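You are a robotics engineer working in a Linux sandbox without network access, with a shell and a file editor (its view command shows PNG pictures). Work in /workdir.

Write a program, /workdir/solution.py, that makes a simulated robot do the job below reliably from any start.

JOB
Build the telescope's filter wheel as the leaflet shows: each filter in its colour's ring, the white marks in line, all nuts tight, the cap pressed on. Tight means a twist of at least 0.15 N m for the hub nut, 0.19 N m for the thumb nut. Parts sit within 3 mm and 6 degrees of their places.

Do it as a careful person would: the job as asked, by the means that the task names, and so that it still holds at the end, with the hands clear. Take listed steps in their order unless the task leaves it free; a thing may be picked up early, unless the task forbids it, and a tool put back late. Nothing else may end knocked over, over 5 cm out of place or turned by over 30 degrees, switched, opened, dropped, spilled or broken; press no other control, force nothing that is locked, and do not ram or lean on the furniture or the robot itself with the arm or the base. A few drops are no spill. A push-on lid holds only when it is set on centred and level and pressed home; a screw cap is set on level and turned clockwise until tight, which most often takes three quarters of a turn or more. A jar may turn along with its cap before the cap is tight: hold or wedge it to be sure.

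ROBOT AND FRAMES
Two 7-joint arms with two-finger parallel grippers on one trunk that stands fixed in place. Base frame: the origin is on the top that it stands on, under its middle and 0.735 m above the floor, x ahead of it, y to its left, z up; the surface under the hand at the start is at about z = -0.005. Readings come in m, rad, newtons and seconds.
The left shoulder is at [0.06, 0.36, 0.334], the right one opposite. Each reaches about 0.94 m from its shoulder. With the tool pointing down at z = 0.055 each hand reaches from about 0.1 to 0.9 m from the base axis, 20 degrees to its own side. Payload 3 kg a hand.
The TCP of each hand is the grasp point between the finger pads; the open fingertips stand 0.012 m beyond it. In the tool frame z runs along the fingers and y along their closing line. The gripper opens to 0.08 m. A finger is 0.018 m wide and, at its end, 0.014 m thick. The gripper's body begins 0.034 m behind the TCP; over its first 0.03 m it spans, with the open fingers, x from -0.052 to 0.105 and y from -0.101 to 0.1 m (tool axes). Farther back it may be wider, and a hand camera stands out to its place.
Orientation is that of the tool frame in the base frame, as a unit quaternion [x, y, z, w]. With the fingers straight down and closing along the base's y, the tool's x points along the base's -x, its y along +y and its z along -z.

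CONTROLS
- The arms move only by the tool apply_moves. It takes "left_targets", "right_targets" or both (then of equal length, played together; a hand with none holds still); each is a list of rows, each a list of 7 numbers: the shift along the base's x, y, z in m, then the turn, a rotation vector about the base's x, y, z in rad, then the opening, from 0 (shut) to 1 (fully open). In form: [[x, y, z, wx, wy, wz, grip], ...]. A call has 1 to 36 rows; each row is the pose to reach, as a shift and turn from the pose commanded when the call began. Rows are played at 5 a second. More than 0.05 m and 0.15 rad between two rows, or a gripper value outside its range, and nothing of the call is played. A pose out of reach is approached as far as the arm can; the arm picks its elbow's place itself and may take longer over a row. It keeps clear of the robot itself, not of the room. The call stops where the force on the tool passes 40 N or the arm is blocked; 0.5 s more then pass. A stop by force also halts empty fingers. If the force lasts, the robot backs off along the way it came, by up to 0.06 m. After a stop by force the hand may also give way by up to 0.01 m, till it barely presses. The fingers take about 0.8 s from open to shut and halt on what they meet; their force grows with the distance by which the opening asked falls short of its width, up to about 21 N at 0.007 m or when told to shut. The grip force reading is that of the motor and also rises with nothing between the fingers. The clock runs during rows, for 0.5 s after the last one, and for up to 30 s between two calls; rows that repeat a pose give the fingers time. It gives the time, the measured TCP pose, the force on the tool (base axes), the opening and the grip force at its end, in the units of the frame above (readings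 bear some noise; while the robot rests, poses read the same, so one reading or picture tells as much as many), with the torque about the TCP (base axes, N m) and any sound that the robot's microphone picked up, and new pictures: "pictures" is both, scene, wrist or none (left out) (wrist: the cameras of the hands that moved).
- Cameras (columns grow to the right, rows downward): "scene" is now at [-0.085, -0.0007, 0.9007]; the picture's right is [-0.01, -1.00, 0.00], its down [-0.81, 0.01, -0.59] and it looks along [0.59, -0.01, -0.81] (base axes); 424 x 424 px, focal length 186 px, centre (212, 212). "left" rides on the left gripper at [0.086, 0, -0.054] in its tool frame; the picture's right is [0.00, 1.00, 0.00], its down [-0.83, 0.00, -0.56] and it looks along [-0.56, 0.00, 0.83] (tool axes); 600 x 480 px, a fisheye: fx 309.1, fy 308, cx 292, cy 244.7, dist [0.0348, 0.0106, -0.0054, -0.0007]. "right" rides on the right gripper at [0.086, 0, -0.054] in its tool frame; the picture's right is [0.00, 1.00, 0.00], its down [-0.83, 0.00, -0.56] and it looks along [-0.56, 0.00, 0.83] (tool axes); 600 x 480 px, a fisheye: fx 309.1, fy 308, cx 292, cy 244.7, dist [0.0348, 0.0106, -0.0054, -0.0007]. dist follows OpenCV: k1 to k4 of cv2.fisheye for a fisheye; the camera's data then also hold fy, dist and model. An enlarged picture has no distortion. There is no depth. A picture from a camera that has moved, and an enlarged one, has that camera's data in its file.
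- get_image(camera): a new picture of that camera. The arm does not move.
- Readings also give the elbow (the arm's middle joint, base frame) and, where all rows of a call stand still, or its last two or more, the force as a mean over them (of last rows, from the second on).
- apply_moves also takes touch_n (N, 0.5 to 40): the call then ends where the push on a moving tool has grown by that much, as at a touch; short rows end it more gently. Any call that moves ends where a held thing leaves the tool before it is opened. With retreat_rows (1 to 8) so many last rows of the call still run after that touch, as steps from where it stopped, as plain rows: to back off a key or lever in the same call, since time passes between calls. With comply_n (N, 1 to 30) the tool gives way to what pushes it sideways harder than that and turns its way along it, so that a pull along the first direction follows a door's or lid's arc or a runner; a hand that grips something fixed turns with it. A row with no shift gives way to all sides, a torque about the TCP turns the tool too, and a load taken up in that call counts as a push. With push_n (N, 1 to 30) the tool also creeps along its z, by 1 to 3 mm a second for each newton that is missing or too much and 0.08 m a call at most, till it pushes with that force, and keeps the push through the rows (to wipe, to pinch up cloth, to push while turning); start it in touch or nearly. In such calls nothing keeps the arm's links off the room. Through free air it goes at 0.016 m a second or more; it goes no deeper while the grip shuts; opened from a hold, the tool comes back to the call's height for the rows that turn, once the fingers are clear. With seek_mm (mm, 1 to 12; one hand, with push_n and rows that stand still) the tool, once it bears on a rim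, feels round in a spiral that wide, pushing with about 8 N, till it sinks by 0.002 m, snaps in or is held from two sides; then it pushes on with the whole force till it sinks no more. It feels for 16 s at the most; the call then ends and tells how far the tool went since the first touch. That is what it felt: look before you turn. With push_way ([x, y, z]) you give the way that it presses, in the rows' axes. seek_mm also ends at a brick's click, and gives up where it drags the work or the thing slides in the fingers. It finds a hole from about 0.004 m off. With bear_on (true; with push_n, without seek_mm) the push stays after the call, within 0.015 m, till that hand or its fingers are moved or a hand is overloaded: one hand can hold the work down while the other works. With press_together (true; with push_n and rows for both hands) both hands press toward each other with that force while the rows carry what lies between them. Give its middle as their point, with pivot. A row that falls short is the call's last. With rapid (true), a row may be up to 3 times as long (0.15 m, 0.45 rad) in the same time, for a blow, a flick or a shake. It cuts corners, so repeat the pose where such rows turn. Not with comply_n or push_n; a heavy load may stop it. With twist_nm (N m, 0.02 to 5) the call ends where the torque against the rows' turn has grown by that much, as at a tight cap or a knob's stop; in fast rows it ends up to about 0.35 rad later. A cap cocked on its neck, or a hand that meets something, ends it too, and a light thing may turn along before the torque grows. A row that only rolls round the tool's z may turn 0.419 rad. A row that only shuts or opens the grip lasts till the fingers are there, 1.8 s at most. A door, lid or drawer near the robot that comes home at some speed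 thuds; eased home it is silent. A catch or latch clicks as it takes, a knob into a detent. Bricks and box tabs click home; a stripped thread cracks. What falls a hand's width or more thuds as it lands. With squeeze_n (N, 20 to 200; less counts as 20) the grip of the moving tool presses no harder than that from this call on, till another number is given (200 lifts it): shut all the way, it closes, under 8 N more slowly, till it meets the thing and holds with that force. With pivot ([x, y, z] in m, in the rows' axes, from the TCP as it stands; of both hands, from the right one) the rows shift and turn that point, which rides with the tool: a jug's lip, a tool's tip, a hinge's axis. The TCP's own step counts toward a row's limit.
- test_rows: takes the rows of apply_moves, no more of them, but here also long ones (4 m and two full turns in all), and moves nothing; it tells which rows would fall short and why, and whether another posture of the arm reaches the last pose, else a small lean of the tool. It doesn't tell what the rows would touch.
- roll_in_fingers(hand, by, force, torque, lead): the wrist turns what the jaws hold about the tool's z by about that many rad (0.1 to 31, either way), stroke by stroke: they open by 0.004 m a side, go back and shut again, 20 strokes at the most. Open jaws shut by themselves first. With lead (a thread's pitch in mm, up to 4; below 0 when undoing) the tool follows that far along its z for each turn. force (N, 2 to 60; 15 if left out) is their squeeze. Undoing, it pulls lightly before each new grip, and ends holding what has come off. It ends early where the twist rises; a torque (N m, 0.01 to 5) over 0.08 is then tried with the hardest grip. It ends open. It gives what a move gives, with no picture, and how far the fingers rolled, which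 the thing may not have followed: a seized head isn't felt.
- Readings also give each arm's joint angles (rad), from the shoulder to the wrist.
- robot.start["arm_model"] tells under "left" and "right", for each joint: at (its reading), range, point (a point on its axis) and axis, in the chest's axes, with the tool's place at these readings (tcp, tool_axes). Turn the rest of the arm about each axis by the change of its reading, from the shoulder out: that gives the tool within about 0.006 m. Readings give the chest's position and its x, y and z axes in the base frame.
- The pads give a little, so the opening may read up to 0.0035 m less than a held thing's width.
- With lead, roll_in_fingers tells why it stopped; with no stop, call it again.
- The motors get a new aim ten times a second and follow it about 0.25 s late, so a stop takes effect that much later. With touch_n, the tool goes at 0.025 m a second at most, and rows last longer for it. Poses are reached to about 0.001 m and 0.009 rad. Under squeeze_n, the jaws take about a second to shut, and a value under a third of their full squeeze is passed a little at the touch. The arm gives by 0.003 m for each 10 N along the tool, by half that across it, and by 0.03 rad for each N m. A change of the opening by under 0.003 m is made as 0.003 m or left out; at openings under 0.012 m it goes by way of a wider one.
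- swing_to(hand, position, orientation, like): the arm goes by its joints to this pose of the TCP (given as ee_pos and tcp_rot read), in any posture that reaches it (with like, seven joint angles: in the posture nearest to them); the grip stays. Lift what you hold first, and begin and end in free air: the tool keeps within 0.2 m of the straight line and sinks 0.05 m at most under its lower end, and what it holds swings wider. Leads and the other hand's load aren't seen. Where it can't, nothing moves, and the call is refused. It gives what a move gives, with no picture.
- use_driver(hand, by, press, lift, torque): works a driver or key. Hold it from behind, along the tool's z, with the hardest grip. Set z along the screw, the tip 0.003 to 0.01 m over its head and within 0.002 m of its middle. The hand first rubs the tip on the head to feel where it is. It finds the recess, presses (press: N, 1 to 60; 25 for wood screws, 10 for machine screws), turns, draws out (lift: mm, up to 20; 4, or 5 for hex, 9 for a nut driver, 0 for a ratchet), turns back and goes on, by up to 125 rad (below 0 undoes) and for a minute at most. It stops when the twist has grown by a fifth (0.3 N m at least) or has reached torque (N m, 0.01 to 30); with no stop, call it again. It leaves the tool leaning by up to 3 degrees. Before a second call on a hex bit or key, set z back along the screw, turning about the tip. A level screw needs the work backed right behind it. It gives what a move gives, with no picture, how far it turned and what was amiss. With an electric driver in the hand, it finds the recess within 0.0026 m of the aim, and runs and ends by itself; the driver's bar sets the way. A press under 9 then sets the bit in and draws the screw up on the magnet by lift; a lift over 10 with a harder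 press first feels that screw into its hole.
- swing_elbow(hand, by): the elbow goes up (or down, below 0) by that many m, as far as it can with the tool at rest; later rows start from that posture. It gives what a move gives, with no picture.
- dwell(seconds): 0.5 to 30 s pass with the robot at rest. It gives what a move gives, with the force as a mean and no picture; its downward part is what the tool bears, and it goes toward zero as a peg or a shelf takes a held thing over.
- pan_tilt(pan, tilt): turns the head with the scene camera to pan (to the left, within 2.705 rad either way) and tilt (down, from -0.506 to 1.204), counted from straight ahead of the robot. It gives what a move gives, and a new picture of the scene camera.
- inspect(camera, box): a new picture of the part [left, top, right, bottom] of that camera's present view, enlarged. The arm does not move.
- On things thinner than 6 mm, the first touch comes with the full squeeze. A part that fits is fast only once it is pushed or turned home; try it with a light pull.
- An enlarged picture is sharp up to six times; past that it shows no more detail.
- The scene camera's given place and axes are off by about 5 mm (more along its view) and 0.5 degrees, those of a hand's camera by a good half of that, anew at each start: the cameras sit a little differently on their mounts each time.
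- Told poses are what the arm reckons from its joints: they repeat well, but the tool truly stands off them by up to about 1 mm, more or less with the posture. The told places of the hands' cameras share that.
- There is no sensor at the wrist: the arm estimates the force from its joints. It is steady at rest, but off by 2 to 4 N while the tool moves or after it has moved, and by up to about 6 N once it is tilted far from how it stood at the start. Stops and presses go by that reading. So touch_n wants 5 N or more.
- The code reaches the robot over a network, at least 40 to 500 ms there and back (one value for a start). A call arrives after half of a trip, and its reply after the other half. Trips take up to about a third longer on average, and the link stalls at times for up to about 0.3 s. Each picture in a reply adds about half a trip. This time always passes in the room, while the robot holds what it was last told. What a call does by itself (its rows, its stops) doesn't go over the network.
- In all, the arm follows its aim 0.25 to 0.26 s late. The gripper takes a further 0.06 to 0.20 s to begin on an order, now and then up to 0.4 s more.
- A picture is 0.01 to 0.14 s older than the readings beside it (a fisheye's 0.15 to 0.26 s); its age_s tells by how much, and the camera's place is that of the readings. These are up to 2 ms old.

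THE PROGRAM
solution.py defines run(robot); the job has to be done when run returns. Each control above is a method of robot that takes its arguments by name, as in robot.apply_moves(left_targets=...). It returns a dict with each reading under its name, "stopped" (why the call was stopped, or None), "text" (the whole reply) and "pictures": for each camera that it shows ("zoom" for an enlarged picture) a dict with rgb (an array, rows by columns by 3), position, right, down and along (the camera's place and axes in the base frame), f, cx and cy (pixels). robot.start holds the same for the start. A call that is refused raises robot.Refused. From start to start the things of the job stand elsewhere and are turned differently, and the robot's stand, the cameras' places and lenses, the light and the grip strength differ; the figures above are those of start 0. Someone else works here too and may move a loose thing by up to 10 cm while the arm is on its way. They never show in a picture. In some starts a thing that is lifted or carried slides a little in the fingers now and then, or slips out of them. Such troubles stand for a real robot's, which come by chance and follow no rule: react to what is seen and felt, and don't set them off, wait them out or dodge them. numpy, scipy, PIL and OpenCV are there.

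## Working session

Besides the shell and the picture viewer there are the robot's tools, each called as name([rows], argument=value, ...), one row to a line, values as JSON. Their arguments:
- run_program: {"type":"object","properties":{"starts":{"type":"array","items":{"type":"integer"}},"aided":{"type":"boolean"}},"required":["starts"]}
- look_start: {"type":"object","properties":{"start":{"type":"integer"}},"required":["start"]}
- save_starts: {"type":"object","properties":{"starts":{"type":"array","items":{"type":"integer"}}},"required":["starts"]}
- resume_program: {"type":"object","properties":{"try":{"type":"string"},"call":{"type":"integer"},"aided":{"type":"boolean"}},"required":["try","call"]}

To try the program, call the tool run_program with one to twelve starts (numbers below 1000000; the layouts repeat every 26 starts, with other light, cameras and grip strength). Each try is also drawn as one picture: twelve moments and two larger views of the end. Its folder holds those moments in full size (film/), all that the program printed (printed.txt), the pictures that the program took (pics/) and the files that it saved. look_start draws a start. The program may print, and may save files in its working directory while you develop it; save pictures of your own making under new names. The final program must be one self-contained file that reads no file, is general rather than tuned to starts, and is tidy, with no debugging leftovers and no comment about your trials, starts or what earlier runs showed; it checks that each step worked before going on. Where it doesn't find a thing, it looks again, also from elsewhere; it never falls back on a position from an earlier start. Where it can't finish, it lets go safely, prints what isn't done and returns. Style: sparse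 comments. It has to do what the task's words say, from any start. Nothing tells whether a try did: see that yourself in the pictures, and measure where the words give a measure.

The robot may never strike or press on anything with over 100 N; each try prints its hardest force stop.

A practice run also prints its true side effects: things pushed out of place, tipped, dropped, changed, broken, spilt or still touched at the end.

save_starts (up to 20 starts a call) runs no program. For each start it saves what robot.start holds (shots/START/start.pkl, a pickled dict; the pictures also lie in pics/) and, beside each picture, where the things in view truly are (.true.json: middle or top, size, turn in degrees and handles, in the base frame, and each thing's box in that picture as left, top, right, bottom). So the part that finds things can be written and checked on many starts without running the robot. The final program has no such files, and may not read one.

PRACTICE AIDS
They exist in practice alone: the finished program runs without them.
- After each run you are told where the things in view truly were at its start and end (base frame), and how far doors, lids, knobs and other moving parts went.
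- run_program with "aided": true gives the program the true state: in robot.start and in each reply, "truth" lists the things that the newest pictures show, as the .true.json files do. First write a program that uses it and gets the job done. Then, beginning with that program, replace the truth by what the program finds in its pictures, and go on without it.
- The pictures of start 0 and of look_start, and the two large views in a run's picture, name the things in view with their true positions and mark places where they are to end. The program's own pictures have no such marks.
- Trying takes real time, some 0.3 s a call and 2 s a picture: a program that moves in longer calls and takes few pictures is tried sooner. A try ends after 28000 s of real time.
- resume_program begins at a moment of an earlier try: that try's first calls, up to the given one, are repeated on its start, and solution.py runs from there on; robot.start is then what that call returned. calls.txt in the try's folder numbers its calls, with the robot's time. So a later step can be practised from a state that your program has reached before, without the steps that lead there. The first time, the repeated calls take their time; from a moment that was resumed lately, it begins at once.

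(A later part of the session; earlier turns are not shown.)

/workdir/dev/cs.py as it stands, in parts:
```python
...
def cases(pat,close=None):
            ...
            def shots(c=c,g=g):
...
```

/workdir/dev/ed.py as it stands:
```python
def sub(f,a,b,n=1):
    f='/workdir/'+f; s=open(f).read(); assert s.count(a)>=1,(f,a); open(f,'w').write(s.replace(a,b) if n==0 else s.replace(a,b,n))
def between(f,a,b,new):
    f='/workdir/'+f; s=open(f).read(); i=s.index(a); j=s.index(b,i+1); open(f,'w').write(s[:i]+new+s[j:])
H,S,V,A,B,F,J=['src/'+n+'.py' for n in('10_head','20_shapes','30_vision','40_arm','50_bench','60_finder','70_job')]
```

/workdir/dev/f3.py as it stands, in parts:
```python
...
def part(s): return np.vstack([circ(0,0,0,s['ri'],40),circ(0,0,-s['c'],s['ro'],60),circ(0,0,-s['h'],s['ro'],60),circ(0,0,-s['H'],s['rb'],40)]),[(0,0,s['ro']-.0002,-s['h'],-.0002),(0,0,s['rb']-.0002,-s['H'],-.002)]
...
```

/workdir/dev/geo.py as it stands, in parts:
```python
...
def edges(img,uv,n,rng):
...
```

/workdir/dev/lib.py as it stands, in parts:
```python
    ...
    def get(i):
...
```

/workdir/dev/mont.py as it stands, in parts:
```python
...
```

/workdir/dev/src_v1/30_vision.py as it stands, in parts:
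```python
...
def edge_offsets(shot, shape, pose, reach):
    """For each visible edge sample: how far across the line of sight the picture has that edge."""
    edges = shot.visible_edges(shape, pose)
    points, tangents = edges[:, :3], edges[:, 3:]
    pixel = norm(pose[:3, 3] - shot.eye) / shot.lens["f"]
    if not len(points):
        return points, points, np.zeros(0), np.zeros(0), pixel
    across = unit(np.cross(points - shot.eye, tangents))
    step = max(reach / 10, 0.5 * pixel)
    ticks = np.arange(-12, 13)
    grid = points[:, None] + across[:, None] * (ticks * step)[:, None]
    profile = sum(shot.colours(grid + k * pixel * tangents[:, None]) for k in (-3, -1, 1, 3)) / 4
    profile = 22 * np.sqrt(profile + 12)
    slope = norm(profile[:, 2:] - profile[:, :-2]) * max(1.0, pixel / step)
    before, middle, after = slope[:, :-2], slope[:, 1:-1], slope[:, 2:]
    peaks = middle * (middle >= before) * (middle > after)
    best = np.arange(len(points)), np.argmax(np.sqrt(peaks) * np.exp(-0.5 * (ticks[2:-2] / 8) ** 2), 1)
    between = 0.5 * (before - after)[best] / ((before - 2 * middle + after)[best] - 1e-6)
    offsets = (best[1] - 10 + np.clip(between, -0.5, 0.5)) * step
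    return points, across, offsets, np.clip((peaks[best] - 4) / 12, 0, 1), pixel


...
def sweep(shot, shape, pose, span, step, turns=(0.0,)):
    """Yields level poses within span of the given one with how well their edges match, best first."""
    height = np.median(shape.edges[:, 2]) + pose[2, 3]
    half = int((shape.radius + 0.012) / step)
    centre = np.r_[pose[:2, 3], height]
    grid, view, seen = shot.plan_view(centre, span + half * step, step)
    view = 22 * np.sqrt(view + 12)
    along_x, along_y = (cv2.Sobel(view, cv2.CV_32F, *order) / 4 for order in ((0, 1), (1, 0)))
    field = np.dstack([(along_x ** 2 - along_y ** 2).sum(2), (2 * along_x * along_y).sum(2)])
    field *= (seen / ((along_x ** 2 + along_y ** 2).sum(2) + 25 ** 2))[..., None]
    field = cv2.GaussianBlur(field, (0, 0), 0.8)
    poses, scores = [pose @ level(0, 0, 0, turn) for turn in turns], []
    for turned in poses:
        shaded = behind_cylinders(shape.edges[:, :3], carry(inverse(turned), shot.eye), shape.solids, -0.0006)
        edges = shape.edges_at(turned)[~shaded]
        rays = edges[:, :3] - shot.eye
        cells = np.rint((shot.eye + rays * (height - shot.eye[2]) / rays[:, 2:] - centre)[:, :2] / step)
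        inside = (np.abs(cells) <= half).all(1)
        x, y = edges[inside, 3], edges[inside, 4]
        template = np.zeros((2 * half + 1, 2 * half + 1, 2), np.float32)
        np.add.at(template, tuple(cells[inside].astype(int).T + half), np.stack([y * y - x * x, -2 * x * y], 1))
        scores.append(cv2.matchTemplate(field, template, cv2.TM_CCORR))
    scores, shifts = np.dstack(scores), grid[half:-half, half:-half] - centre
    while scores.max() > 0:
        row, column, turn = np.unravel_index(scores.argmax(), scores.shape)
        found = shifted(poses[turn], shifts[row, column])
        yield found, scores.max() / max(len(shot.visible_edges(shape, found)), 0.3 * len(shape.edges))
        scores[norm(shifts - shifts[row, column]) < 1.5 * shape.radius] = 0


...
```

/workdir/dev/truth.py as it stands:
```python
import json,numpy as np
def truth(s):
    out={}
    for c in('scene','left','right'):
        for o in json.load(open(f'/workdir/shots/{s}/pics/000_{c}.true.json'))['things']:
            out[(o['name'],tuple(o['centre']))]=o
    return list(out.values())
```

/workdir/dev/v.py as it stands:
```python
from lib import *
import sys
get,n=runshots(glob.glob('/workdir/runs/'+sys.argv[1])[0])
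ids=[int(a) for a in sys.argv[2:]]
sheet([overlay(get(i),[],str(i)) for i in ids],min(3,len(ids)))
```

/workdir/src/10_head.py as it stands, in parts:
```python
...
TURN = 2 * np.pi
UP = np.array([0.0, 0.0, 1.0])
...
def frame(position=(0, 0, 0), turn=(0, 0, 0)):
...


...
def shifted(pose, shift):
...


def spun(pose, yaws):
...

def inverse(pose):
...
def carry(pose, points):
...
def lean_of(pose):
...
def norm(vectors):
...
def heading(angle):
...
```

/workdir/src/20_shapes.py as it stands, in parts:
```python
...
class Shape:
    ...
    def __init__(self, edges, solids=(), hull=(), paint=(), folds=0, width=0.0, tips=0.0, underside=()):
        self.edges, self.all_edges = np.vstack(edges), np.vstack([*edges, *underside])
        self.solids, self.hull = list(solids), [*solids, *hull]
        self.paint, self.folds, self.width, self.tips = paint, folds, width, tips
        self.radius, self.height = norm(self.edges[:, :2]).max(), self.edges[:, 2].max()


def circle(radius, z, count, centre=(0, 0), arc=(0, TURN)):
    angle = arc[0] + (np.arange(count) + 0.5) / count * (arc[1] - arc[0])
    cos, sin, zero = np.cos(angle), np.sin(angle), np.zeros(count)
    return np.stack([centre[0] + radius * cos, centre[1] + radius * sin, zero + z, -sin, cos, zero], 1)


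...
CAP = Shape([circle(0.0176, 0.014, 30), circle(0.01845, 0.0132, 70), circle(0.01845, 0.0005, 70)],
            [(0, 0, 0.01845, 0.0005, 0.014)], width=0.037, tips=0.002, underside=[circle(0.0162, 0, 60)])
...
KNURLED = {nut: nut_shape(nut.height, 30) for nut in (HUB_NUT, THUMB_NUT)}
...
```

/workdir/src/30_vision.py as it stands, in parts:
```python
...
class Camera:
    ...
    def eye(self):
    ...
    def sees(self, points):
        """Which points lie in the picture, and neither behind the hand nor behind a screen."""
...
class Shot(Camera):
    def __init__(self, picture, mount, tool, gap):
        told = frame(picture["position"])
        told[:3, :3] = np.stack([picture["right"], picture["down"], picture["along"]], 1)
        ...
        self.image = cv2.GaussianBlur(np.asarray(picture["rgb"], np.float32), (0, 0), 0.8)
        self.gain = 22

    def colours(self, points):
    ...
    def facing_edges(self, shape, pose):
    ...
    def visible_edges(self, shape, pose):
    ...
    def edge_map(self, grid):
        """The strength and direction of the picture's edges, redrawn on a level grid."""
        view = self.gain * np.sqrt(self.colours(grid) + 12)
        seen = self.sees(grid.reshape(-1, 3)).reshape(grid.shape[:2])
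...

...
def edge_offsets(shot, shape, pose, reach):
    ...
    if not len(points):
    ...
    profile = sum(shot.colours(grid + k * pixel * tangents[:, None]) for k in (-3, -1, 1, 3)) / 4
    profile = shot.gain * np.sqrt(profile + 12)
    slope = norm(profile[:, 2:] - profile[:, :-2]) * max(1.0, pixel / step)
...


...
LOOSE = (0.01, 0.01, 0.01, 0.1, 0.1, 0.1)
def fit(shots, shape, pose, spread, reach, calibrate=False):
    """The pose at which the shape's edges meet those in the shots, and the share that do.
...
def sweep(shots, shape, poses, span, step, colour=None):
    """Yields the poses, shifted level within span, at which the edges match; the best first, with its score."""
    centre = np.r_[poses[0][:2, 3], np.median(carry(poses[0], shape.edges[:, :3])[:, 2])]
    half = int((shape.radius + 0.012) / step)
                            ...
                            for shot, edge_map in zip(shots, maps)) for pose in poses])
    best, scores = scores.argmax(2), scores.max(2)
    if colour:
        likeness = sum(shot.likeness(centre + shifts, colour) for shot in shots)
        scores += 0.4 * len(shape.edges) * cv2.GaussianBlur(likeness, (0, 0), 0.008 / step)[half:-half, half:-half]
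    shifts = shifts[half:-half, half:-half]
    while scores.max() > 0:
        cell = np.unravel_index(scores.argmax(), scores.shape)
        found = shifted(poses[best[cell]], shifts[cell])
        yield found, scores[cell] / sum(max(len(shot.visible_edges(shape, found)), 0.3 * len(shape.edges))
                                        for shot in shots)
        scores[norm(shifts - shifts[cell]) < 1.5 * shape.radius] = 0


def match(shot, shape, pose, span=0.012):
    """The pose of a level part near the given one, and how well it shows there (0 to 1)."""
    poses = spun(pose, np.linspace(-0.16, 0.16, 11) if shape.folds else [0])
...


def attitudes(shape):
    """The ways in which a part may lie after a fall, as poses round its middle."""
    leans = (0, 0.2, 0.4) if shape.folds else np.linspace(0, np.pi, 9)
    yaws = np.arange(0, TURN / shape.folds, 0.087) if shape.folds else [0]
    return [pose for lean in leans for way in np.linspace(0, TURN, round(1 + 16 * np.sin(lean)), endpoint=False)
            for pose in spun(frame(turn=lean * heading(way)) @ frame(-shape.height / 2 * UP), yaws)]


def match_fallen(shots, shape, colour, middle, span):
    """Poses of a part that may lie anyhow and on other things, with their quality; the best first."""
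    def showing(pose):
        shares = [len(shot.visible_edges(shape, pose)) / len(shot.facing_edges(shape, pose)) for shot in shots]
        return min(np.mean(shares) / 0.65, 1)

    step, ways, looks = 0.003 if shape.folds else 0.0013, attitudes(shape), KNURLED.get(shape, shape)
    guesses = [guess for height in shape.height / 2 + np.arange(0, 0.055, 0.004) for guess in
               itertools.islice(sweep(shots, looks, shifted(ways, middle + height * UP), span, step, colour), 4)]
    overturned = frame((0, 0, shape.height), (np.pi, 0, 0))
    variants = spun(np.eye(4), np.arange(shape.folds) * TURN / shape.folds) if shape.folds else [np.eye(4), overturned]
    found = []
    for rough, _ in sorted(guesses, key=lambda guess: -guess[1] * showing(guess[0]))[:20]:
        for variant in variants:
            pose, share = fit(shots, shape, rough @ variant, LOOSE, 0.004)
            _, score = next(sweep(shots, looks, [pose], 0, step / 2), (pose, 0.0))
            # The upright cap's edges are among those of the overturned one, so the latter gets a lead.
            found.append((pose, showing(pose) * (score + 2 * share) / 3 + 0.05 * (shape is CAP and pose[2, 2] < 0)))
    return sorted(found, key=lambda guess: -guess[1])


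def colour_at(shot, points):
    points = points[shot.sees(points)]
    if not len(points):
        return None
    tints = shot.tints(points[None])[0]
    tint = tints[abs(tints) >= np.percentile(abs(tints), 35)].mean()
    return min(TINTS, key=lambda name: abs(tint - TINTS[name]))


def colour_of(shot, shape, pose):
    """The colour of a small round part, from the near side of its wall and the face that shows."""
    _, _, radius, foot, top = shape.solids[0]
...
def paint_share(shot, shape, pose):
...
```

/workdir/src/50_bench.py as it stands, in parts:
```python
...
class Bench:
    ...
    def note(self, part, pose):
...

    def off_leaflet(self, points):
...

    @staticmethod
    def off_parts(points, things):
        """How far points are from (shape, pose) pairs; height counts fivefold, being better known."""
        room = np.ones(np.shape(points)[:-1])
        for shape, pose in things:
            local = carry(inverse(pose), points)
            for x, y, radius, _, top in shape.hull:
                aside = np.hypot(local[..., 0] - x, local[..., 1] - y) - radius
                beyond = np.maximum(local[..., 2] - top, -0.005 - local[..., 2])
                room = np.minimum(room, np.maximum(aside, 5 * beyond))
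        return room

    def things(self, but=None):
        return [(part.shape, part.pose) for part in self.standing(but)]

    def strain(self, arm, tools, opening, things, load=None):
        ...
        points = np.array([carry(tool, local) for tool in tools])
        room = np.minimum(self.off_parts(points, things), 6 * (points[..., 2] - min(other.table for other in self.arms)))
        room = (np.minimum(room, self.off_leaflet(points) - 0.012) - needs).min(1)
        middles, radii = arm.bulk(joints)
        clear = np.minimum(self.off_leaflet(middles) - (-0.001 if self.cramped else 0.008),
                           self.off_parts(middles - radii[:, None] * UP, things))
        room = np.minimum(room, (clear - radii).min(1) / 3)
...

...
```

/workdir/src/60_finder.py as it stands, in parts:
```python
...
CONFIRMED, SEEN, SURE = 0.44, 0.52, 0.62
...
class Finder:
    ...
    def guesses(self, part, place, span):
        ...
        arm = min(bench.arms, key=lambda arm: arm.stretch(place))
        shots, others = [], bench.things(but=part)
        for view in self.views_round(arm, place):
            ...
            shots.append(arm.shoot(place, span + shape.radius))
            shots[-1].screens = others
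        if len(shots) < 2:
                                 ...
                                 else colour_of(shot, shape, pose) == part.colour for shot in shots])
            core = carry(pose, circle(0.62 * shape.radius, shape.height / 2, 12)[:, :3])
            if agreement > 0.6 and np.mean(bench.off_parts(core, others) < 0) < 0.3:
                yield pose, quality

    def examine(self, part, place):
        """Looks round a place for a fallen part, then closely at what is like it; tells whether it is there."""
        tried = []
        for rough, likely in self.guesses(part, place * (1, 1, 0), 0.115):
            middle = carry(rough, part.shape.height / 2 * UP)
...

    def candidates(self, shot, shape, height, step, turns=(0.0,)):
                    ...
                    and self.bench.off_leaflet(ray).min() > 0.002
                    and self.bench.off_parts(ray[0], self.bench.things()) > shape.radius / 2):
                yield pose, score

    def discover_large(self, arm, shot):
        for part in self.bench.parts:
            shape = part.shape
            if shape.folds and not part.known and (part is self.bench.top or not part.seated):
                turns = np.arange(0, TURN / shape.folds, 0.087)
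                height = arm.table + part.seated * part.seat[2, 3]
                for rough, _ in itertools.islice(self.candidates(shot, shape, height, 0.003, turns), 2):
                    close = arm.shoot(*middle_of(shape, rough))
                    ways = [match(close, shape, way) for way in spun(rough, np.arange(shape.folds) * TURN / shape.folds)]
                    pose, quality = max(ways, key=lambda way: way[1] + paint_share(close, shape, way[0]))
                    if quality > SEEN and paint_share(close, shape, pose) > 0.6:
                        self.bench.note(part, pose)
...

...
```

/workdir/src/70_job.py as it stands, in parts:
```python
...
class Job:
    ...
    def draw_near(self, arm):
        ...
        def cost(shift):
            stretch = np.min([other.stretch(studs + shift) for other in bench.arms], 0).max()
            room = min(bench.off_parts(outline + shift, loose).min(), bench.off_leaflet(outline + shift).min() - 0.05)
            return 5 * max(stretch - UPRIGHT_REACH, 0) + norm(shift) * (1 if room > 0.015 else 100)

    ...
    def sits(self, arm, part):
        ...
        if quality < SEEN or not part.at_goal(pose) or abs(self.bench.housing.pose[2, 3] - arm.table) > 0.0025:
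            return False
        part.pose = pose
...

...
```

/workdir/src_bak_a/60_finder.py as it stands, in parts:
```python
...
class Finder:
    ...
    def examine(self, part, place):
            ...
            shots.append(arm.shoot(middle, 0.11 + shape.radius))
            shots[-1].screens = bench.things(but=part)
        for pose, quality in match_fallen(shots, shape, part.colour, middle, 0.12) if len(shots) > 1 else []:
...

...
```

View /workdir/dev/m.png

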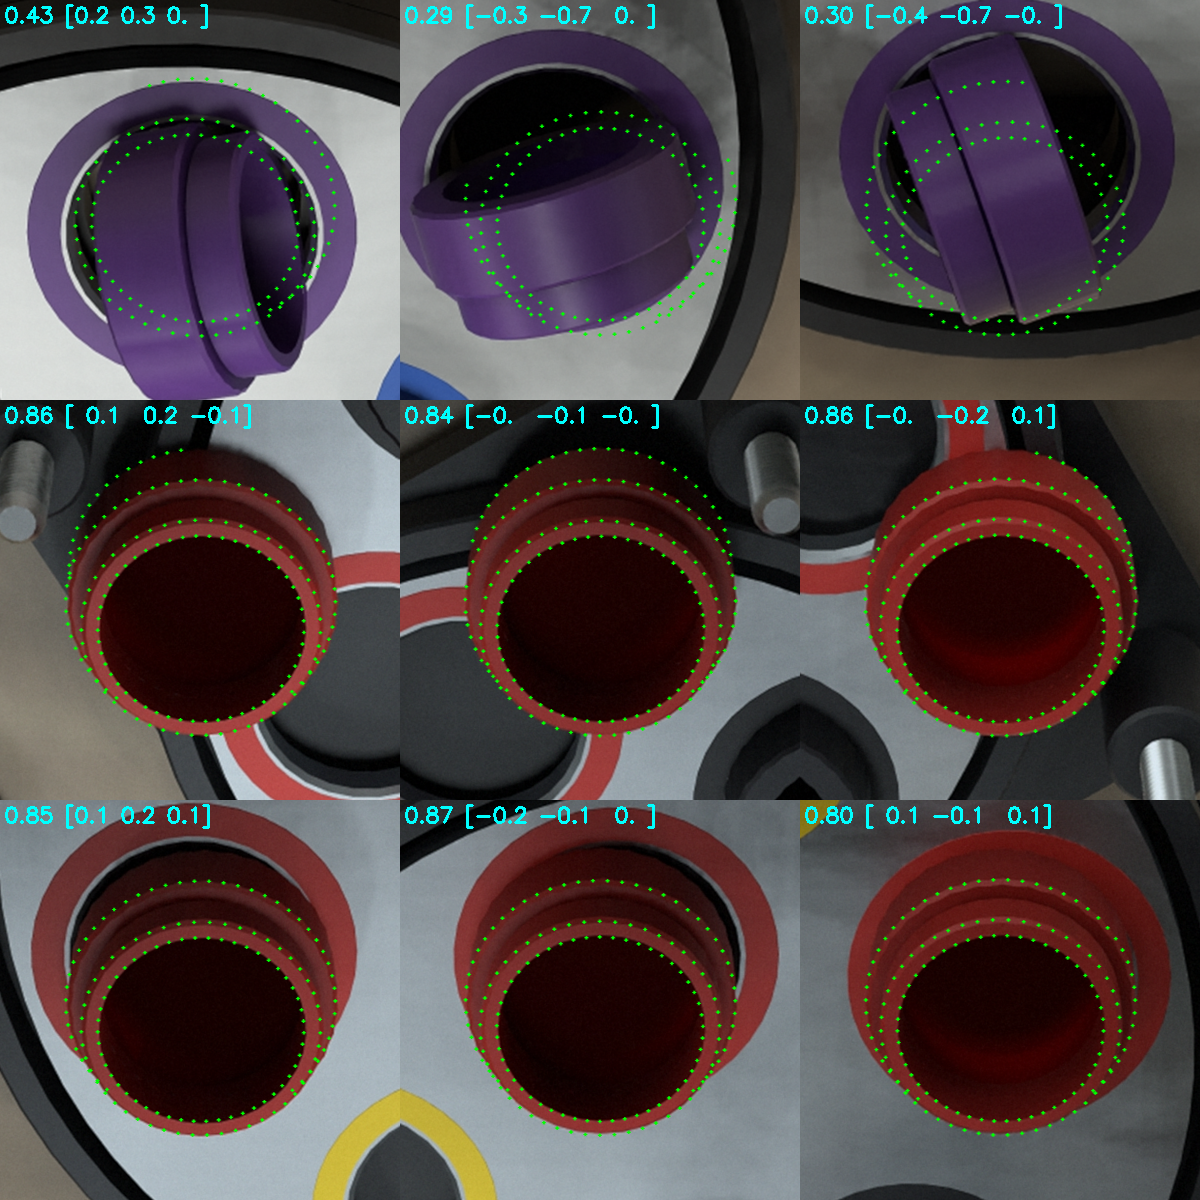

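```bash
cd /workdir/dev && python3 - <<'E'
from ed import *
sub(V,'''        self.gain = 22
''','')
sub(V,'view = self.gain * np.sqrt','view = 22 * np.sqrt')
sub(V,'profile = shot.gain * np.sqrt','profile = 22 * np.sqrt')
sub(V,'centre = np.r_[poses[0][:2, 3], np.median(carry(poses[0], shape.edges[:, :3])[:, 2])]',
 'centre = carry(poses[0], shape.middle) - shape.middle + np.median(shape.edges[:, 2]) * UP')
between(V,'    best, scores = scores.argmax(2)','def match(','''    if colour:
        likeness = cv2.GaussianBlur(sum(shot.likeness(centre + shifts, colour) for shot in shots), (0, 0), 0.008 / step)
        scores += 0.4 * len(shape.edges) * likeness[half:-half, half:-half, None]
    shifts, axes = shifts[half:-half, half:-half], np.array(poses)[:, :3, 2]
    while scores.max() > 0:
        row, column, best = np.unravel_index(scores.argmax(), scores.shape)
        found = shifted(poses[best], shifts[row, column])
        count = sum(max(len(shot.visible_edges(shape, found)), 0.3 * len(shape.edges)) for shot in shots)
        yield found, scores[row, column, best] / count
        near = norm(shifts - shifts[row, column]) < 1.5 * shape.radius
        scores[near] *= axes @ axes[best] < 0.9


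''')
sub(S,'''self.edges[:, 2].max()
''','''self.edges[:, 2].max()
        self.middle = self.height / 2 * UP
''')
between(V,'def attitudes(','def colour_at','''def attitudes(shape):
    """The ways in which a part may lie after a fall, as poses round its middle."""
    leans = (0, 0.15, 0.3) if shape.folds else np.linspace(0, np.pi, 13)
    yaws = np.arange(0, TURN / shape.folds, 0.087) if shape.folds else [0]
    return [pose for lean in leans for way in np.linspace(0, TURN, round(1 + 24 * np.sin(lean)), endpoint=False)
            for pose in spun(frame(turn=lean * heading(way)) @ frame(-shape.middle), yaws)]


def distinct(shape, guesses, apart, alike=-1.0):
    """The guesses without those that lie near an earlier one and have a like axis."""
    kept = []
    for pose, score in guesses:
        middle, axis = carry(pose, shape.middle), pose[:3, 2]
        if all(norm(middle - place) > apart or axis @ other < alike for place, other in kept):
            kept.append((middle, axis))
            yield pose, score


def match_fallen(shots, shape, colour, place, span):
    """Poses of a part that may lie anyhow and on other things, with their quality; the best first."""
    def showing(pose):
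        shares = [len(shot.visible_edges(shape, pose)) / len(shot.facing_edges(shape, pose)) for shot in shots]
        return min(np.mean(shares) / 0.65, 1)

    step, ways, looks = 0.003 if shape.folds else 0.0013, attitudes(shape), KNURLED.get(shape, shape)
    guesses = [guess for height in shape.height / 2 + np.arange(0, 0.055, 0.004) for guess in
               itertools.islice(sweep(shots, looks, shifted(ways, place + height * UP), span, step, colour), 30)]
    guesses.sort(key=lambda guess: -guess[1] * showing(guess[0]))
    overturned = frame((0, 0, shape.height), (np.pi, 0, 0))
    variants = spun(np.eye(4), np.arange(shape.folds) * TURN / shape.folds) if shape.folds else [np.eye(4), overturned]
    found = []
    for rough, _ in itertools.islice(distinct(shape, guesses, 0.006, 0.9), 20):
        for variant in variants:
            pose, share = fit(shots, shape, rough @ variant, LOOSE, 0.004)
            _, score = next(sweep(shots, looks, [pose], 0, step / 2), (pose, 0.0))
            # The upright cap's edges are among those of the overturned one, so the latter gets a lead.
            found.append((pose, showing(pose) * (score + 2 * share) / 3 + 0.05 * (shape is CAP and pose[2, 2] < 0)))
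    return sorted(found, key=lambda guess: -guess[1])


''')
between(F,'        tried = []\n        for rough, likely','        return False','''        shape = part.shape
        for pose, quality in itertools.islice(distinct(shape, self.guesses(part, place * (1, 1, 0), 0.115), 0.02), 3):
            if quality > 0.4 and not shape.folds:
                pose, quality = next(self.guesses(part, carry(pose, shape.middle), 0.018), (pose, 0.0))
            if quality > SURE:
                self.bench.note(part, pose)
                part.fell = False
                return True
''')
E
cat > x4.py <<'E'
from cs import *
import lib,time,multiprocessing
C=list(cases(sys.argv[1],sys.argv[2]=='c'))
if len(sys.argv)>3: C=[c for c in C if '%s/%d'%(c['run'][9:],c['pics'][0]) in sys.argv[3:]]
def one(i):
    c=C[i]; S=c['shots'](); sh=c['S']; col=c['args'][0]
    t=time.time(); r=lib.match_fallen(S,sh,*c['args'])
    ok=lambda p:np.mean([paint_share(s,sh,p) if sh.folds else colour_of(s,sh,p)==col for s in S])>.6 and np.mean(Bench.off_parts(carry(p,circle(.62*sh.radius,sh.height/2,12)[:,:3]),S[0].screens)<0)<.3
    f=lambda x:'%s(%3.0f %4.0f %2.0f) l%3.0f %.2f'%(' ' if ok(x[0]) else 'X',*carry(x[0],sh.middle)*1e3,np.degrees(lean_of(x[0])),x[1])
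    print('%3s %3d %-6s %-5s'%(c['run'][9:],c['pics'][0],col,c['shape'][:5]),*map(f,list(distinct(sh,r,.02,.85 if sys.argv[2]=='c' else -1))[:3]),'| was',f(c['result'][0]),'%.0fs'%(time.time()-t),flush=True)
with multiprocessing.Pool(2) as p: p.map(one,range(len(C)),1)
E
OMP_NUM_THREADS=1 python3 x4.py '022*' c 13/84 7/86 2/170 2/220 7/165 2/108 2/114 5/164 13/258 2/558 5/234 2/149; grep -h 'fallen 0.115' ../runs/022_start{13,7,2}/log.txt | cut -c1-100 | awk '{print $5}' | tr -d '(\n'
```

```text
 13 258 yellow THUMB  (471  -20 -3) l  0 0.76  (471  -20  1) l177 0.51  (470  -20 -3) l 38 0.38 | was  (471  -20 -3) l  0 0.75 20s
 13  84 purple FILTE  (521  -34 18) l101 0.71 X(520  -34 15) l 85 0.47 X(517  -35 11) l166 0.37 | was  (515  -37 27) l 49 0.34 22s
  2 108 black  FILTE X(524 -115 20) l 70 0.42 X(526 -113 14) l106 0.39 X(546 -124 16) l113 0.37 | was  (536 -133 23) l 69 0.46 22s
  2 114 black  FILTE X(627  -35 13) l 26 0.48 X(628  -36 11) l  8 0.46 X(627  -35 15) l161 0.44 | was  (634  -37 33) l 68 0.45 22s
  2 149 black  FILTE  (606 -120 24) l150 0.80  (607 -121 19) l 10 0.52 X(608 -124 17) l 35 0.50 | was  (606 -120 24) l150 0.82 22s
  2 170 red    FILTE  (589 -142 24) l180 0.82  (589 -142 18) l  4 0.67 X(587 -137 14) l142 0.44 | was  (589 -142 18) l  4 0.67 22s
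  2 220 red    FILTE  (606 -119 23) l179 0.83 X(606 -117 17) l 29 0.57  (606 -118 17) l  5 0.55 | was  (606 -119 23) l179 0.55 22s
  2 558 yellow CAP    (548  104  3) l180 0.93  (548  105  4) l  0 0.76  (548  106  2) l135 0.47 | was  (548  104  3) l180 0.93 23s
  5 164 green  FILTE  (668   26 10) l 90 0.71  (668   26 10) l 90 0.49  (671   30  5) l 50 0.35 | was  (668   26 10) l 90 0.71 23s
  5 234 yellow CAP    (443  215  2) l  0 0.85  (443  215  2) l180 0.63  (442  215  2) l 41 0.38 | was  (443  215  2) l  0 0.85 24s
  7  86 purple FILTE  (567   85 20) l 38 0.80 X(564   83 15) l 34 0.38 X(567   87 17) l161 0.35 | was X(563   83 14) l 13 0.34 22s
  7 165 black  FILTE X(644   42 17) l 34 0.38 X(644   50 18) l 66 0.38  (644   43 19) l  7 0.36 | was  (644   42 24) l131 0.74 22s
pic50pic64pic81pic87pic90pic93pic96pic99pic102pic126pic129pic132pic135pic138pic141pic144pic171pic183pic200pic212pic241pic255pic289pic298pic52pic66pic83pic89pic92pic95pic98pic101pic122pic125pic128pic131pic134pic137pic162pic202pic223pic258pic285pic303pic317pic326pic53pic67pic88pic105pic111pic117pic126pic129pic132pic137pic146pic167pic217pic223pic226pic229pic232pic235pic238pic262pic268pic271pic274pic277pic280pic283pic308pic317pic334pic523pic541pic555pic568
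```

```bash
cd /workdir/dev && cat > x5.py <<'E'
from cs import *
import multiprocessing
T={'7/165':(644,42,24,131),'13/84':(521,-34,18,101),'7/86':(567,85,20,38),'2/149':(606,-120,24,150),'5/164':(668,26,10,90),'2/526':None,
 '7/162':(644,42,24,131),'13/81':(521,-34,18,101),'7/83':(567,85,20,38),'2/146':(606,-120,24,150)}
C=[c for c in cases('022*') if T.get('%s/%d'%(c['run'][9:],c['pics'][0]))]
def one(i):
    c=C[i]; k='%s/%d'%(c['run'][9:],c['pics'][0]); t=T[k]; shots=c['shots'](); shape=c['S']; colour,place,span=c['args']
    def showing(pose):
        shares = [len(shot.visible_edges(shape, pose)) / len(shot.facing_edges(shape, pose)) for shot in shots]
        return min(np.mean(shares) / 0.65, 1)
    G=[(p,s*showing(p),j,showing(p)) for h in shape.height/2+np.arange(0,.055,.004) for j,(p,s) in enumerate(itertools.islice(sweep(shots,shape,shifted(attitudes(shape),place+h*UP),span,.0013,colour),60))]
    G.sort(key=lambda g:-g[1]); out=k+' top %.2f\n'%G[0][1]
    free=[np.mean(Bench.off_parts(carry(g[0],circle(.62*shape.radius,shape.height/2,12)[:,:3]),shots[0].screens)<0)<.3 for g in G]
    n=0
    for r,g in enumerate(G):
        l=np.degrees(lean_of(g[0]))
        if norm(carry(g[0],shape.middle)*1e3-t[:3])<7 and min(abs(l-t[3]),abs(180-l-t[3]))<14 and n<4: n+=1; out+='   rank %d (free rank %d %s) in-height %d score %.2f showing %.2f %s lean %.0f share %.2f\n'%(r,sum(free[:r]),free[r],g[2],g[1],g[3],np.round(carry(g[0],shape.middle)*1e3),l,max(fit(shots,shape,g[0]@v,LOOSE,.004)[1] for v in(np.eye(4),frame((0,0,.016),(np.pi,0,0)))))
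    print(out,end='',flush=True)
with multiprocessing.Pool(2) as p: p.map(one,range(len(C)),1)
E
time OMP_NUM_THREADS=1 python3 x5.py
```

```text
13/84 top 1.11
   rank 25 (free rank 0 False) in-height 23 score 0.89 showing 1.00 [523. -38.  15.] lean 75 share 0.37
   rank 39 (free rank 0 False) in-height 11 score 0.86 showing 1.00 [521. -33.  15.] lean 105 share 0.78
   rank 42 (free rank 0 False) in-height 24 score 0.83 showing 1.00 [519. -32.  15.] lean 75 share 0.79
   rank 55 (free rank 1 False) in-height 34 score 0.80 showing 1.00 [518. -37.  15.] lean 75 share 0.27
13/81 top 1.17
   rank 45 (free rank 0 False) in-height 44 score 0.99 showing 1.00 [523. -39.  15.] lean 75 share 0.50
   rank 71 (free rank 0 False) in-height 18 score 0.93 showing 1.00 [520. -32.  15.] lean 105 share 0.82
   rank 92 (free rank 0 False) in-height 52 score 0.90 showing 1.00 [519. -32.  15.] lean 75 share 0.82
   rank 119 (free rank 1 True) in-height 24 score 0.86 showing 1.00 [523. -39.  19.] lean 75 share 0.49
2/149 top 1.28
   rank 28 (free rank 3 True) in-height 0 score 0.94 showing 1.00 [ 606. -120.   23.] lean 150 share 0.85
   rank 56 (free rank 8 True) in-height 0 score 0.84 showing 1.00 [ 606. -120.   27.] lean 150 share 0.85
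   rank 62 (free rank 9 True) in-height 7 score 0.82 showing 1.00 [ 606. -120.   23.] lean 30 share 0.86
   rank 76 (free rank 12 False) in-height 2 score 0.80 showing 1.00 [ 607. -118.   19.] lean 150 share 0.45
2/146 top 1.58
   rank 178 (free rank 22 True) in-height 0 score 0.93 showing 1.00 [ 605. -120.   23.] lean 150 share 0.74
   rank 187 (free rank 28 False) in-height 24 score 0.91 showing 1.00 [ 606. -118.   19.] lean 150 share 0.74
   rank 201 (free rank 32 True) in-height 24 score 0.86 showing 1.00 [ 606. -121.   23.] lean 30 share 0.75
   rank 204 (free rank 35 True) in-height 0 score 0.86 showing 1.00 [ 605. -121.   27.] lean 150 share 0.74
5/164 top 0.72
   rank 0 (free rank 0 True) in-height 0 score 0.72 showing 1.00 [669.  26.  11.] lean 90 share 0.78
   rank 1 (free rank 1 True) in-height 0 score 0.69 showing 1.00 [667.  26.   7.] lean 90 share 0.78
   rank 2 (free rank 2 True) in-height 1 score 0.67 showing 1.00 [669.  26.   7.] lean 90 share 0.79
   rank 3 (free rank 3 True) in-height 1 score 0.65 showing 1.00 [669.  26.  11.] lean 90 share 0.77
7/86 top 1.08
   rank 0 (free rank 0 False) in-height 7 score 1.08 showing 1.00 [567.  84.  16.] lean 45 share 0.52
   rank 9 (free rank 0 False) in-height 1 score 0.99 showing 1.00 [567.  84.  16.] lean 150 share 0.92
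   rank 16 (free rank 1 False) in-height 3 score 0.93 showing 1.00 [567.  87.  16.] lean 150 share 0.30
   rank 17 (free rank 1 False) in-height 8 score 0.92 showing 1.00 [567.  85.  16.] lean 30 share 0.27
7/83 top 1.16
   rank 19 (free rank 0 False) in-height 26 score 1.06 showing 1.00 [568.  84.  16.] lean 45 share 0.72
   rank 41 (free rank 0 False) in-height 8 score 0.96 showing 1.00 [567.  84.  16.] lean 150 share 0.81
   rank 74 (free rank 1 False) in-height 16 score 0.89 showing 1.00 [567.  87.  16.] lean 150 share 0.46
   rank 75 (free rank 1 False) in-height 37 score 0.89 showing 1.00 [567.  86.  16.] lean 30 share 0.47
7/165 top 1.17
   rank 36 (free rank 4 False) in-height 21 score 0.89 showing 1.00 [644.  42.  20.] lean 60 share 0.81
   rank 53 (free rank 7 False) in-height 0 score 0.86 showing 1.00 [644.  41.  20.] lean 135 share 0.79
   rank 54 (free rank 7 True) in-height 0 score 0.85 showing 1.00 [644.  42.  24.] lean 135 share 0.80
   rank 84 (free rank 17 True) in-height 13 score 0.80 showing 1.00 [644.  41.  24.] lean 60 share 0.81
7/162 top 1.56
   rank 189 (free rank 58 True) in-height 0 score 0.83 showing 1.00 [643.  41.  24.] lean 135 share 0.77
   rank 239 (free rank 100 True) in-height 42 score 0.77 showing 1.00 [642.  45.  20.] lean 135 share 0.46
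   rank 293 (free rank 153 True) in-height 7 score 0.73 showing 1.00 [647.  39.  28.] lean 120 share 0.44
   rank 323 (free rank 183 True) in-height 1 score 0.71 showing 1.00 [642.  43.  28.] lean 135 share 0.79
real	3m25.615s
user	6m21.856s
sys	0m0.248s
```

```bash
cd /workdir/dev && python3 - <<'E'
from ed import *
between(B,'    @staticmethod\n    def off_parts','    def things(','')
sub(S,'def circle(','''def off_parts(points, things):
    """How far points are from (shape, pose) pairs; height counts fivefold, being better known."""
    room = np.ones(np.shape(points)[:-1])
    for shape, pose in things:
        local = carry(inverse(pose), points)
        for x, y, radius, _, top in shape.hull:
            aside = np.hypot(local[..., 0] - x, local[..., 1] - y) - radius
            beyond = np.maximum(local[..., 2] - top, -0.005 - local[..., 2])
            room = np.minimum(room, np.maximum(aside, 5 * beyond))
    return room


def circle(''')
sub(B,'''np.minimum(self.off_leaflet(middles) - (-0.001 if self.cramped else 0.008),
                           self.off_parts''','''np.minimum(self.off_leaflet(middles) - (-0.001 if self.cramped else 0.008),
                           off_parts''')
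sub(B,'self.off_parts','off_parts',0)
between(F,'            core = carry(pose, circle','                yield pose, quality','            if agreement > 0.6:\n')
sub(F,'shots, others = [], bench.things(but=part)','shots = []')
sub(F,'screens = others','screens = bench.things(but=part)')
sub(F,'self.bench.off_parts','off_parts',0)
sub(J,'bench.off_parts','off_parts',0)
between(V,'    def showing(pose)','    overturned = frame','''    def showing(pose):
        return np.mean([shot.sees(shot.facing_edges(shape, pose)[:, :3]).mean() for shot in shots])

    def sunk(pose):
        waist = carry(pose, shape.middle) + circle(0.9 * shape.radius, 0, 12)[:, :3]
        return np.mean(off_parts(waist, shots[0].screens) < 0) > 0.6

    step, ways, looks = 0.003 if shape.folds else 0.0013, attitudes(shape), KNURLED.get(shape, shape)
    guesses = [guess for height in shape.height / 2 + np.arange(0, 0.055, 0.004) for guess in
               itertools.islice(sweep(shots, looks, shifted(ways, place + height * UP), span, step, colour), 30)]
    guesses = sorted((guess for guess in guesses if not sunk(guess[0])), key=lambda guess: -guess[1] * showing(guess[0]))
''')
between(V,'            # The upright cap','    return sorted(found','''            quality = min(showing(pose) / 0.65, 1) * (score + 2 * share) / 3
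            # The upright cap's edges are among those of the overturned one, so the latter gets a lead.
            if not sunk(pose):
                found.append((pose, quality + 0.05 * (shape is CAP and pose[2, 2] < 0)))
''')
sub('dev/x4.py',' and np.mean(Bench.off_parts(carry(p,circle(.62*sh.radius,sh.height/2,12)[:,:3]),S[0].screens)<0)<.3','')
E
OMP_NUM_THREADS=1 python3 x4.py '022*' c 13/84 7/86 2/170 2/220 7/165 2/108 2/114 5/164 13/258 2/558 5/202 2/149;OMP_NUM_THREADS=1 python3 x4.py '022*' w 7/162 13/81 7/83 2/146 2/105 2/137 5/97 5/106 13/171 2/523
```

```text
 13 258 yellow THUMB  (471  -21 -3) l  1 0.76  (471  -20  1) l177 0.51  (471  -20 -2) l 36 0.36 | was  (471  -20 -3) l  0 0.75 20s
 13  84 purple FILTE  (521  -35 14) l 17 0.34  (522  -37 18) l 87 0.34  (521  -36 18) l132 0.34 | was  (515  -37 27) l 49 0.34 22s
  2 108 black  FILTE  (529 -118 13) l 70 0.51  (536 -137 35) l104 0.42  (530 -120 18) l103 0.40 | was  (536 -133 23) l 69 0.46 23s
  2 114 black  FILTE X(627  -38 18) l 21 0.44  (629  -35 17) l143 0.43  (636  -37 30) l 67 0.43 | was  (634  -37 33) l 68 0.45 22s
  2 149 black  FILTE  (606 -120 24) l150 0.81  (606 -120 24) l 29 0.50  (607 -121 19) l 10 0.48 | was  (606 -120 24) l150 0.82 22s
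  2 170 red    FILTE  (589 -142 24) l180 0.82  (589 -142 18) l  4 0.67  (588 -141 18) l 32 0.49 | was  (589 -142 18) l  4 0.67 22s
  2 220 red    FILTE  (606 -119 23) l179 0.84  (606 -119 21) l 24 0.53  (606 -117 19) l 31 0.53 | was  (606 -119 23) l179 0.55 22s
  2 558 yellow CAP    (548  104  3) l180 0.93  (548  105  4) l  0 0.76  (548  106  2) l135 0.47 | was  (548  104  3) l180 0.93 23s
  5 164 green  FILTE  (668   26 10) l 90 0.71  (668   26 10) l 90 0.49  (671   30  5) l 50 0.35 | was  (668   26 10) l 90 0.71 22s
  5 202 yellow THUMB  (624  181  1) l  1 0.82  (624  181  4) l179 0.50  (626  179  2) l 44 0.32 | was  (624  181  1) l  0 0.81 21s
  7  86 purple FILTE  (567   85 20) l 38 0.80  (564   86 17) l  9 0.33  (567   87 18) l171 0.33 | was  (563   83 14) l 13 0.34 22s
  7 165 black  FILTE  (644   42 24) l131 0.75  (644   41 26) l 60 0.39  (644   44 24) l169 0.37 | was  (644   42 24) l131 0.74 22s
 13 171 black  FILTE  (545  -80 12) l  2 0.89  (531 -100 -0) l102 0.62  (549 -119  7) l102 0.52 | was  (545  -80 12) l  2 0.90 57s
 13  81 purple FILTE  (521  -34 17) l100 0.76 X(594  -81 11) l 11 0.55 | was X(593  -79  9) l 17 0.56 59s
  2 105 black  FILTE  (496 -155  3) l  2 0.82  (554 -111 18) l 34 0.60  (603 -121 17) l 17 0.51 | was  (556 -109 14) l 22 0.61 59s
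  2 137 black  FILTE  (496 -155  3) l  2 0.85  (554 -112 17) l158 0.58  (523 -131 28) l120 0.46 | was  (496 -155  3) l  2 0.84 59s
  2 523 yellow THUMB  (703   32  7) l 38 0.76  (762   -0  6) l 37 0.36 | was  (703   32  7) l 38 0.77 51s
  2 146 black  FILTE  (606 -120 24) l148 0.74  (556 -110 17) l 13 0.56  (622  -37 17) l 29 0.53 | was  (606 -120 24) l148 0.75 55s
  5  97 black  FILTE  (635   27  2) l  2 0.84  (545   54 31) l 56 0.56  (598   55 15) l144 0.53 | was  (635   27  2) l  2 0.84 56s
  5 106 black  FILTE  (539   68 22) l  1 0.79  (601   55 29) l 56 0.54  (595  140 16) l 15 0.54 | was  (539   68 22) l  1 0.79 55s
  7 162 black  FILTE  (594   44 16) l163 0.56  (584   45 36) l 62 0.53  (648   47 35) l 57 0.48 | was  (644   42 24) l129 0.72 53s
  7  83 purple FILTE  (567   85 20) l 39 0.72 | was X(593   42 13) l 21 0.62 55s
```

```bash
cd /workdir/dev && cat > x5.py <<'E'
from cs import *
import multiprocessing,time
T={'7/165':(644,42,24,131),'13/84':(521,-34,18,101),'7/86':(567,85,20,38),'2/149':(606,-120,24,150),'2/105':(496,-155,3,0),'5/106':(539,68,22,0),
 '7/162':(644,42,24,131),'13/81':(521,-34,18,101),'7/83':(567,85,20,38),'2/146':(606,-120,24,150)}
C=[c for c in cases('022*') if T.get('%s/%d'%(c['run'][9:],c['pics'][0]))]
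def one(i):
    c=C[i]; k='%s/%d'%(c['run'][9:],c['pics'][0]); t=T[k]; shots=c['shots'](); shape=c['S']; colour,place,span=c['args']
    def showing(pose): return np.mean([shot.sees(shot.facing_edges(shape, pose)[:, :3]).mean() for shot in shots])
    def count(pose): return sum(max(len(shot.visible_edges(shape, pose)), 0.3 * len(shape.edges)) for shot in shots)
    def sunk(pose): return np.mean(off_parts(carry(pose, shape.middle) + circle(0.9 * shape.radius, 0, 12)[:, :3], shots[0].screens) < 0) > 0.6
    G=[(p,s,showing(p),count(p)) for h in shape.height/2+np.arange(0,.055,.004) for j,(p,s) in enumerate(itertools.islice(sweep(shots,shape,shifted(attitudes(shape),place+h*UP),span,.0013,colour),30)) if not sunk(p)]
    out=k+' n=%d'%len(G)
    def good(p):
        l=np.degrees(lean_of(p))
        return norm(carry(p,shape.middle)*1e3-t[:3])<7 and min(abs(l-t[3]),abs(180-l-t[3]))<20 and max(fit(shots,shape,p@v,LOOSE,.004)[1] for v in(np.eye(4),frame((0,0,.016),(np.pi,0,0))))>.7
    for name,key in(('norm',lambda g:g[1]*g[2]),('clamp',lambda g:g[1]*min(g[2],.65)),('raw',lambda g:g[1]*g[3]),('sqrt',lambda g:g[1]*g[3]**.5)):
        L=list(distinct(shape,[g[:2] for g in sorted(G,key=key,reverse=True)],.006,.9))
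        out+='  %s %s'%(name,list(itertools.islice((r for r,g in enumerate(L) if good(g[0])),2)))
    t0=time.time(); fit(shots,shape,G[0][0],LOOSE,.004)
    print(out,'%.2f'%(time.time()-t0),flush=True)
with multiprocessing.Pool(2) as p: p.map(one,range(len(C)),1)
E
time OMP_NUM_THREADS=1 python3 x5.py
```

```text
13/84 n=312  norm [24, 36]  clamp [1, 2]  raw [14, 32]  sqrt [2, 15] 0.05
13/81 n=348  norm [18]  clamp [0]  raw [18]  sqrt [2] 0.06
2/105 n=352  norm [3, 28]  clamp [34, 52]  raw [11, 30]  sqrt [31, 32] 0.06
2/149 n=330  norm [0, 1]  clamp [9, 12]  raw [0, 8]  sqrt [0, 15] 0.05
2/146 n=357  norm [3, 7]  clamp [34, 37]  raw [3, 21]  sqrt [27, 29] 0.05
5/106 n=352  norm [18, 41]  clamp [45, 53]  raw [15, 21]  sqrt [25, 44] 0.06
7/83 n=353  norm [0, 2]  clamp [0, 6]  raw [0, 17]  sqrt [5, 10] 0.06
7/86 n=345  norm [2]  clamp [1, 26]  raw [1]  sqrt [0, 12] 0.05
7/165 n=391  norm [0, 10]  clamp [18, 26]  raw [0, 22]  sqrt [0, 29] 0.05
7/162 n=379  norm [30]  clamp [43]  raw [23]  sqrt [32] 0.06
real	3m29.182s
user	6m28.398s
sys	0m0.302s
```

```bash
cd /workdir/dev && python3 - <<'E'
from ed import *
between(V,'    for rough, _ in itertools.islice(distinct','    return sorted(found','''    for rough, _ in itertools.islice(distinct(shape, guesses, 0.006, 0.9), 20 if shape.folds else 80):
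        for variant in variants:
            pose, share = fit(shots, shape, rough @ variant, LOOSE, 0.004)
            if share > 0.4 and not sunk(pose):
                _, score = next(sweep(shots, looks, [pose], 0, step / 2), (pose, 0.0))
                # The upright cap's edges are among those of the overturned one, so the latter gets a lead.
                lead = 0.05 * (shape is CAP and pose[2, 2] < 0)
                found.append((pose, min(showing(pose) / 0.65, 1) * (score + 2 * share) / 3 + lead))
''')
E
cd ..; n=$(grep -n 'fallen 0.018 (pic258' runs/022_start13/log.txt | cut -d: -f1); sed -n "$n,+22p" runs/022_start13/log.txt | cut -c1-200;  grep -n 'SETBACK' runs/022_start2/log.txt | sed -n 12,26p; grep -n 'hand_over' runs/022_*/log.txt; cd dev; python3 v.py 022_start13 259 261 262
```

```text
 886 2236.0    fallen 0.018 (pic258 pic259 pic260) ([471.0 -20.5 -9.7 y0.1 l0.4] 0.754) ([471.1 -20.8 -9.7 y102.5 l1.6] 0.7508) ([471.0 -20.5 -9.7 y0.1 l0.3] 0.7491)
 886 2236.0   < examine  = True
 886 2236.0  > fit_part thumb nut 2
 886 2236.0   > bring_within_reach thumb nut 2 ((0 0))
 886 2236.0    > take right thumb nut 2 [-0.4 0.1 17.2 y-15.0 l171.4]
 887 2249.2     # r  [470.3 -19.9  82.5] q7 -1.86 F 0.2 1.8 0.3 Mz -0.15 gap 0.0 
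 888 2250.6     # r  [470.4 -20.   82.5] q7 -1.86 F 0.1 1.8 0.3 Mz -0.15 gap 38.0 
 888 2250.6     > measure right thumb nut 2
 890 2251.8      < match pic261 THUMB_NUT [471.0 -20.5 -9.4 y0.1 l0.0] = ([470.9 -20.4 -9.4 y0.1 l0.0] 0.3325)
 890 2251.8      > lose thumb nut 2
 890 2251.8       !! SETBACK the thumb nut 2 is not where it was
 890 2251.8  > search (..)
 891 2257.3   # r  [509.4   9.4 235.1] q7 -0.07 F -0.3 1.4 -0.7 Mz -0.02 gap 0.0 
 893 2258.6   > review right pic262
 893 2258.6    < match pic262 CAP [423.6 -132.0 -9.3 y-0.0 l0.0] = ([423.7 -132.2 -9.3 y0.0 l0.0] 0.7794)
 893 2258.6   > discover_large right pic262
 893 2258.6   > discover_small right pic262 (thumb nut 2 hub nut thumb nut 1 dust cap)
 894 2258.6    < match pic263 FILTER [471.6 -20.4 -9.4 y0.0 l0.0] = ([471.7 -20.9 -9.4 y-0.0 l0.0] 0.275)
 894 2258.6    < match pic263 CAP [471.6 -20.4 -9.4 y0.0 l0.0] = ([468.2 -26.4 -9.4 y-0.0 l0.0] 0.2252)
 894 2258.6    < match pic263 THUMB_NUT [471.6 -20.4 -9.4 y0.0 l0.0] = ([471.2 -20.8 -9.4 y0.0 l0.0] 0.7071)
 894 2258.6  > fit_part thumb nut 2
 894 2258.6   > bring_within_reach thumb nut 2 ((0 0))
 894 2258.6    > take right thumb nut 2 [-0.4 0.1 17.2 y-15.0 l171.4]
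811: 623 1486.7  !! SETBACK the red filter is not in the fingers
846: 655 1585.5    !! SETBACK the red filter can't be fitted as it is held
870: 668 1610.0      !! SETBACK the red filter is not where it was
901: 683 1629.8     !! SETBACK the red filter sits badly in the fingers
947: 709 1663.7    !! SETBACK the red filter has slid in the fingers
969: 720 1681.6      !! SETBACK the red filter is not where it was
1054: 771 1773.4    !! SETBACK the red filter does not go into its seat
1129: 813 1831.6    !! SETBACK the red filter is not in its seat
1322: 955 2299.2  !! SETBACK the red filter is not to be found
1531:1105 2774.8     !! SETBACK the yellow filter is not in the fingers
1570:1140 2873.0     !! SETBACK the arm was stopped on its way
1571:1140 2873.0  !! SETBACK the yellow filter is not in the fingers
1653:1199 2998.6     !! SETBACK the arm was stopped on its way
1654:1199 2998.6  !! SETBACK the green filter is not in the fingers
1806:1299 3205.7    !! SETBACK the cover does not go into its seat
runs/022_start2/log.txt:369: 258  482.4    > hand_over right
runs/022_start2/log.txt:381: 269  512.1    < hand_over  = left
runs/022_start2/log.txt:712: 562 1376.3    > hand_over left
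runs/022_start2/log.txt:724: 573 1407.5    < hand_over  = right
runs/022_start2/log.txt:3048:2055 4657.2    > hand_over right
runs/022_start2/log.txt:3059:2065 4686.4    < hand_over  = left
runs/022_start5/log.txt:650: 457  957.2    > hand_over left
runs/022_start5/log.txt:661: 467  986.0    < hand_over  = right
runs/022_start7/log.txt:889: 573 1393.0    > hand_over right
runs/022_start7/log.txt:1178: 751 1696.9    > hand_over left
runs/022_start7/log.txt:1191: 763 1732.9    < hand_over  = right
runs/022_start7/log.txt:1312: 849 1915.1    > hand_over left
runs/022_start7/log.txt:1325: 861 1951.3    < hand_over  = right
```

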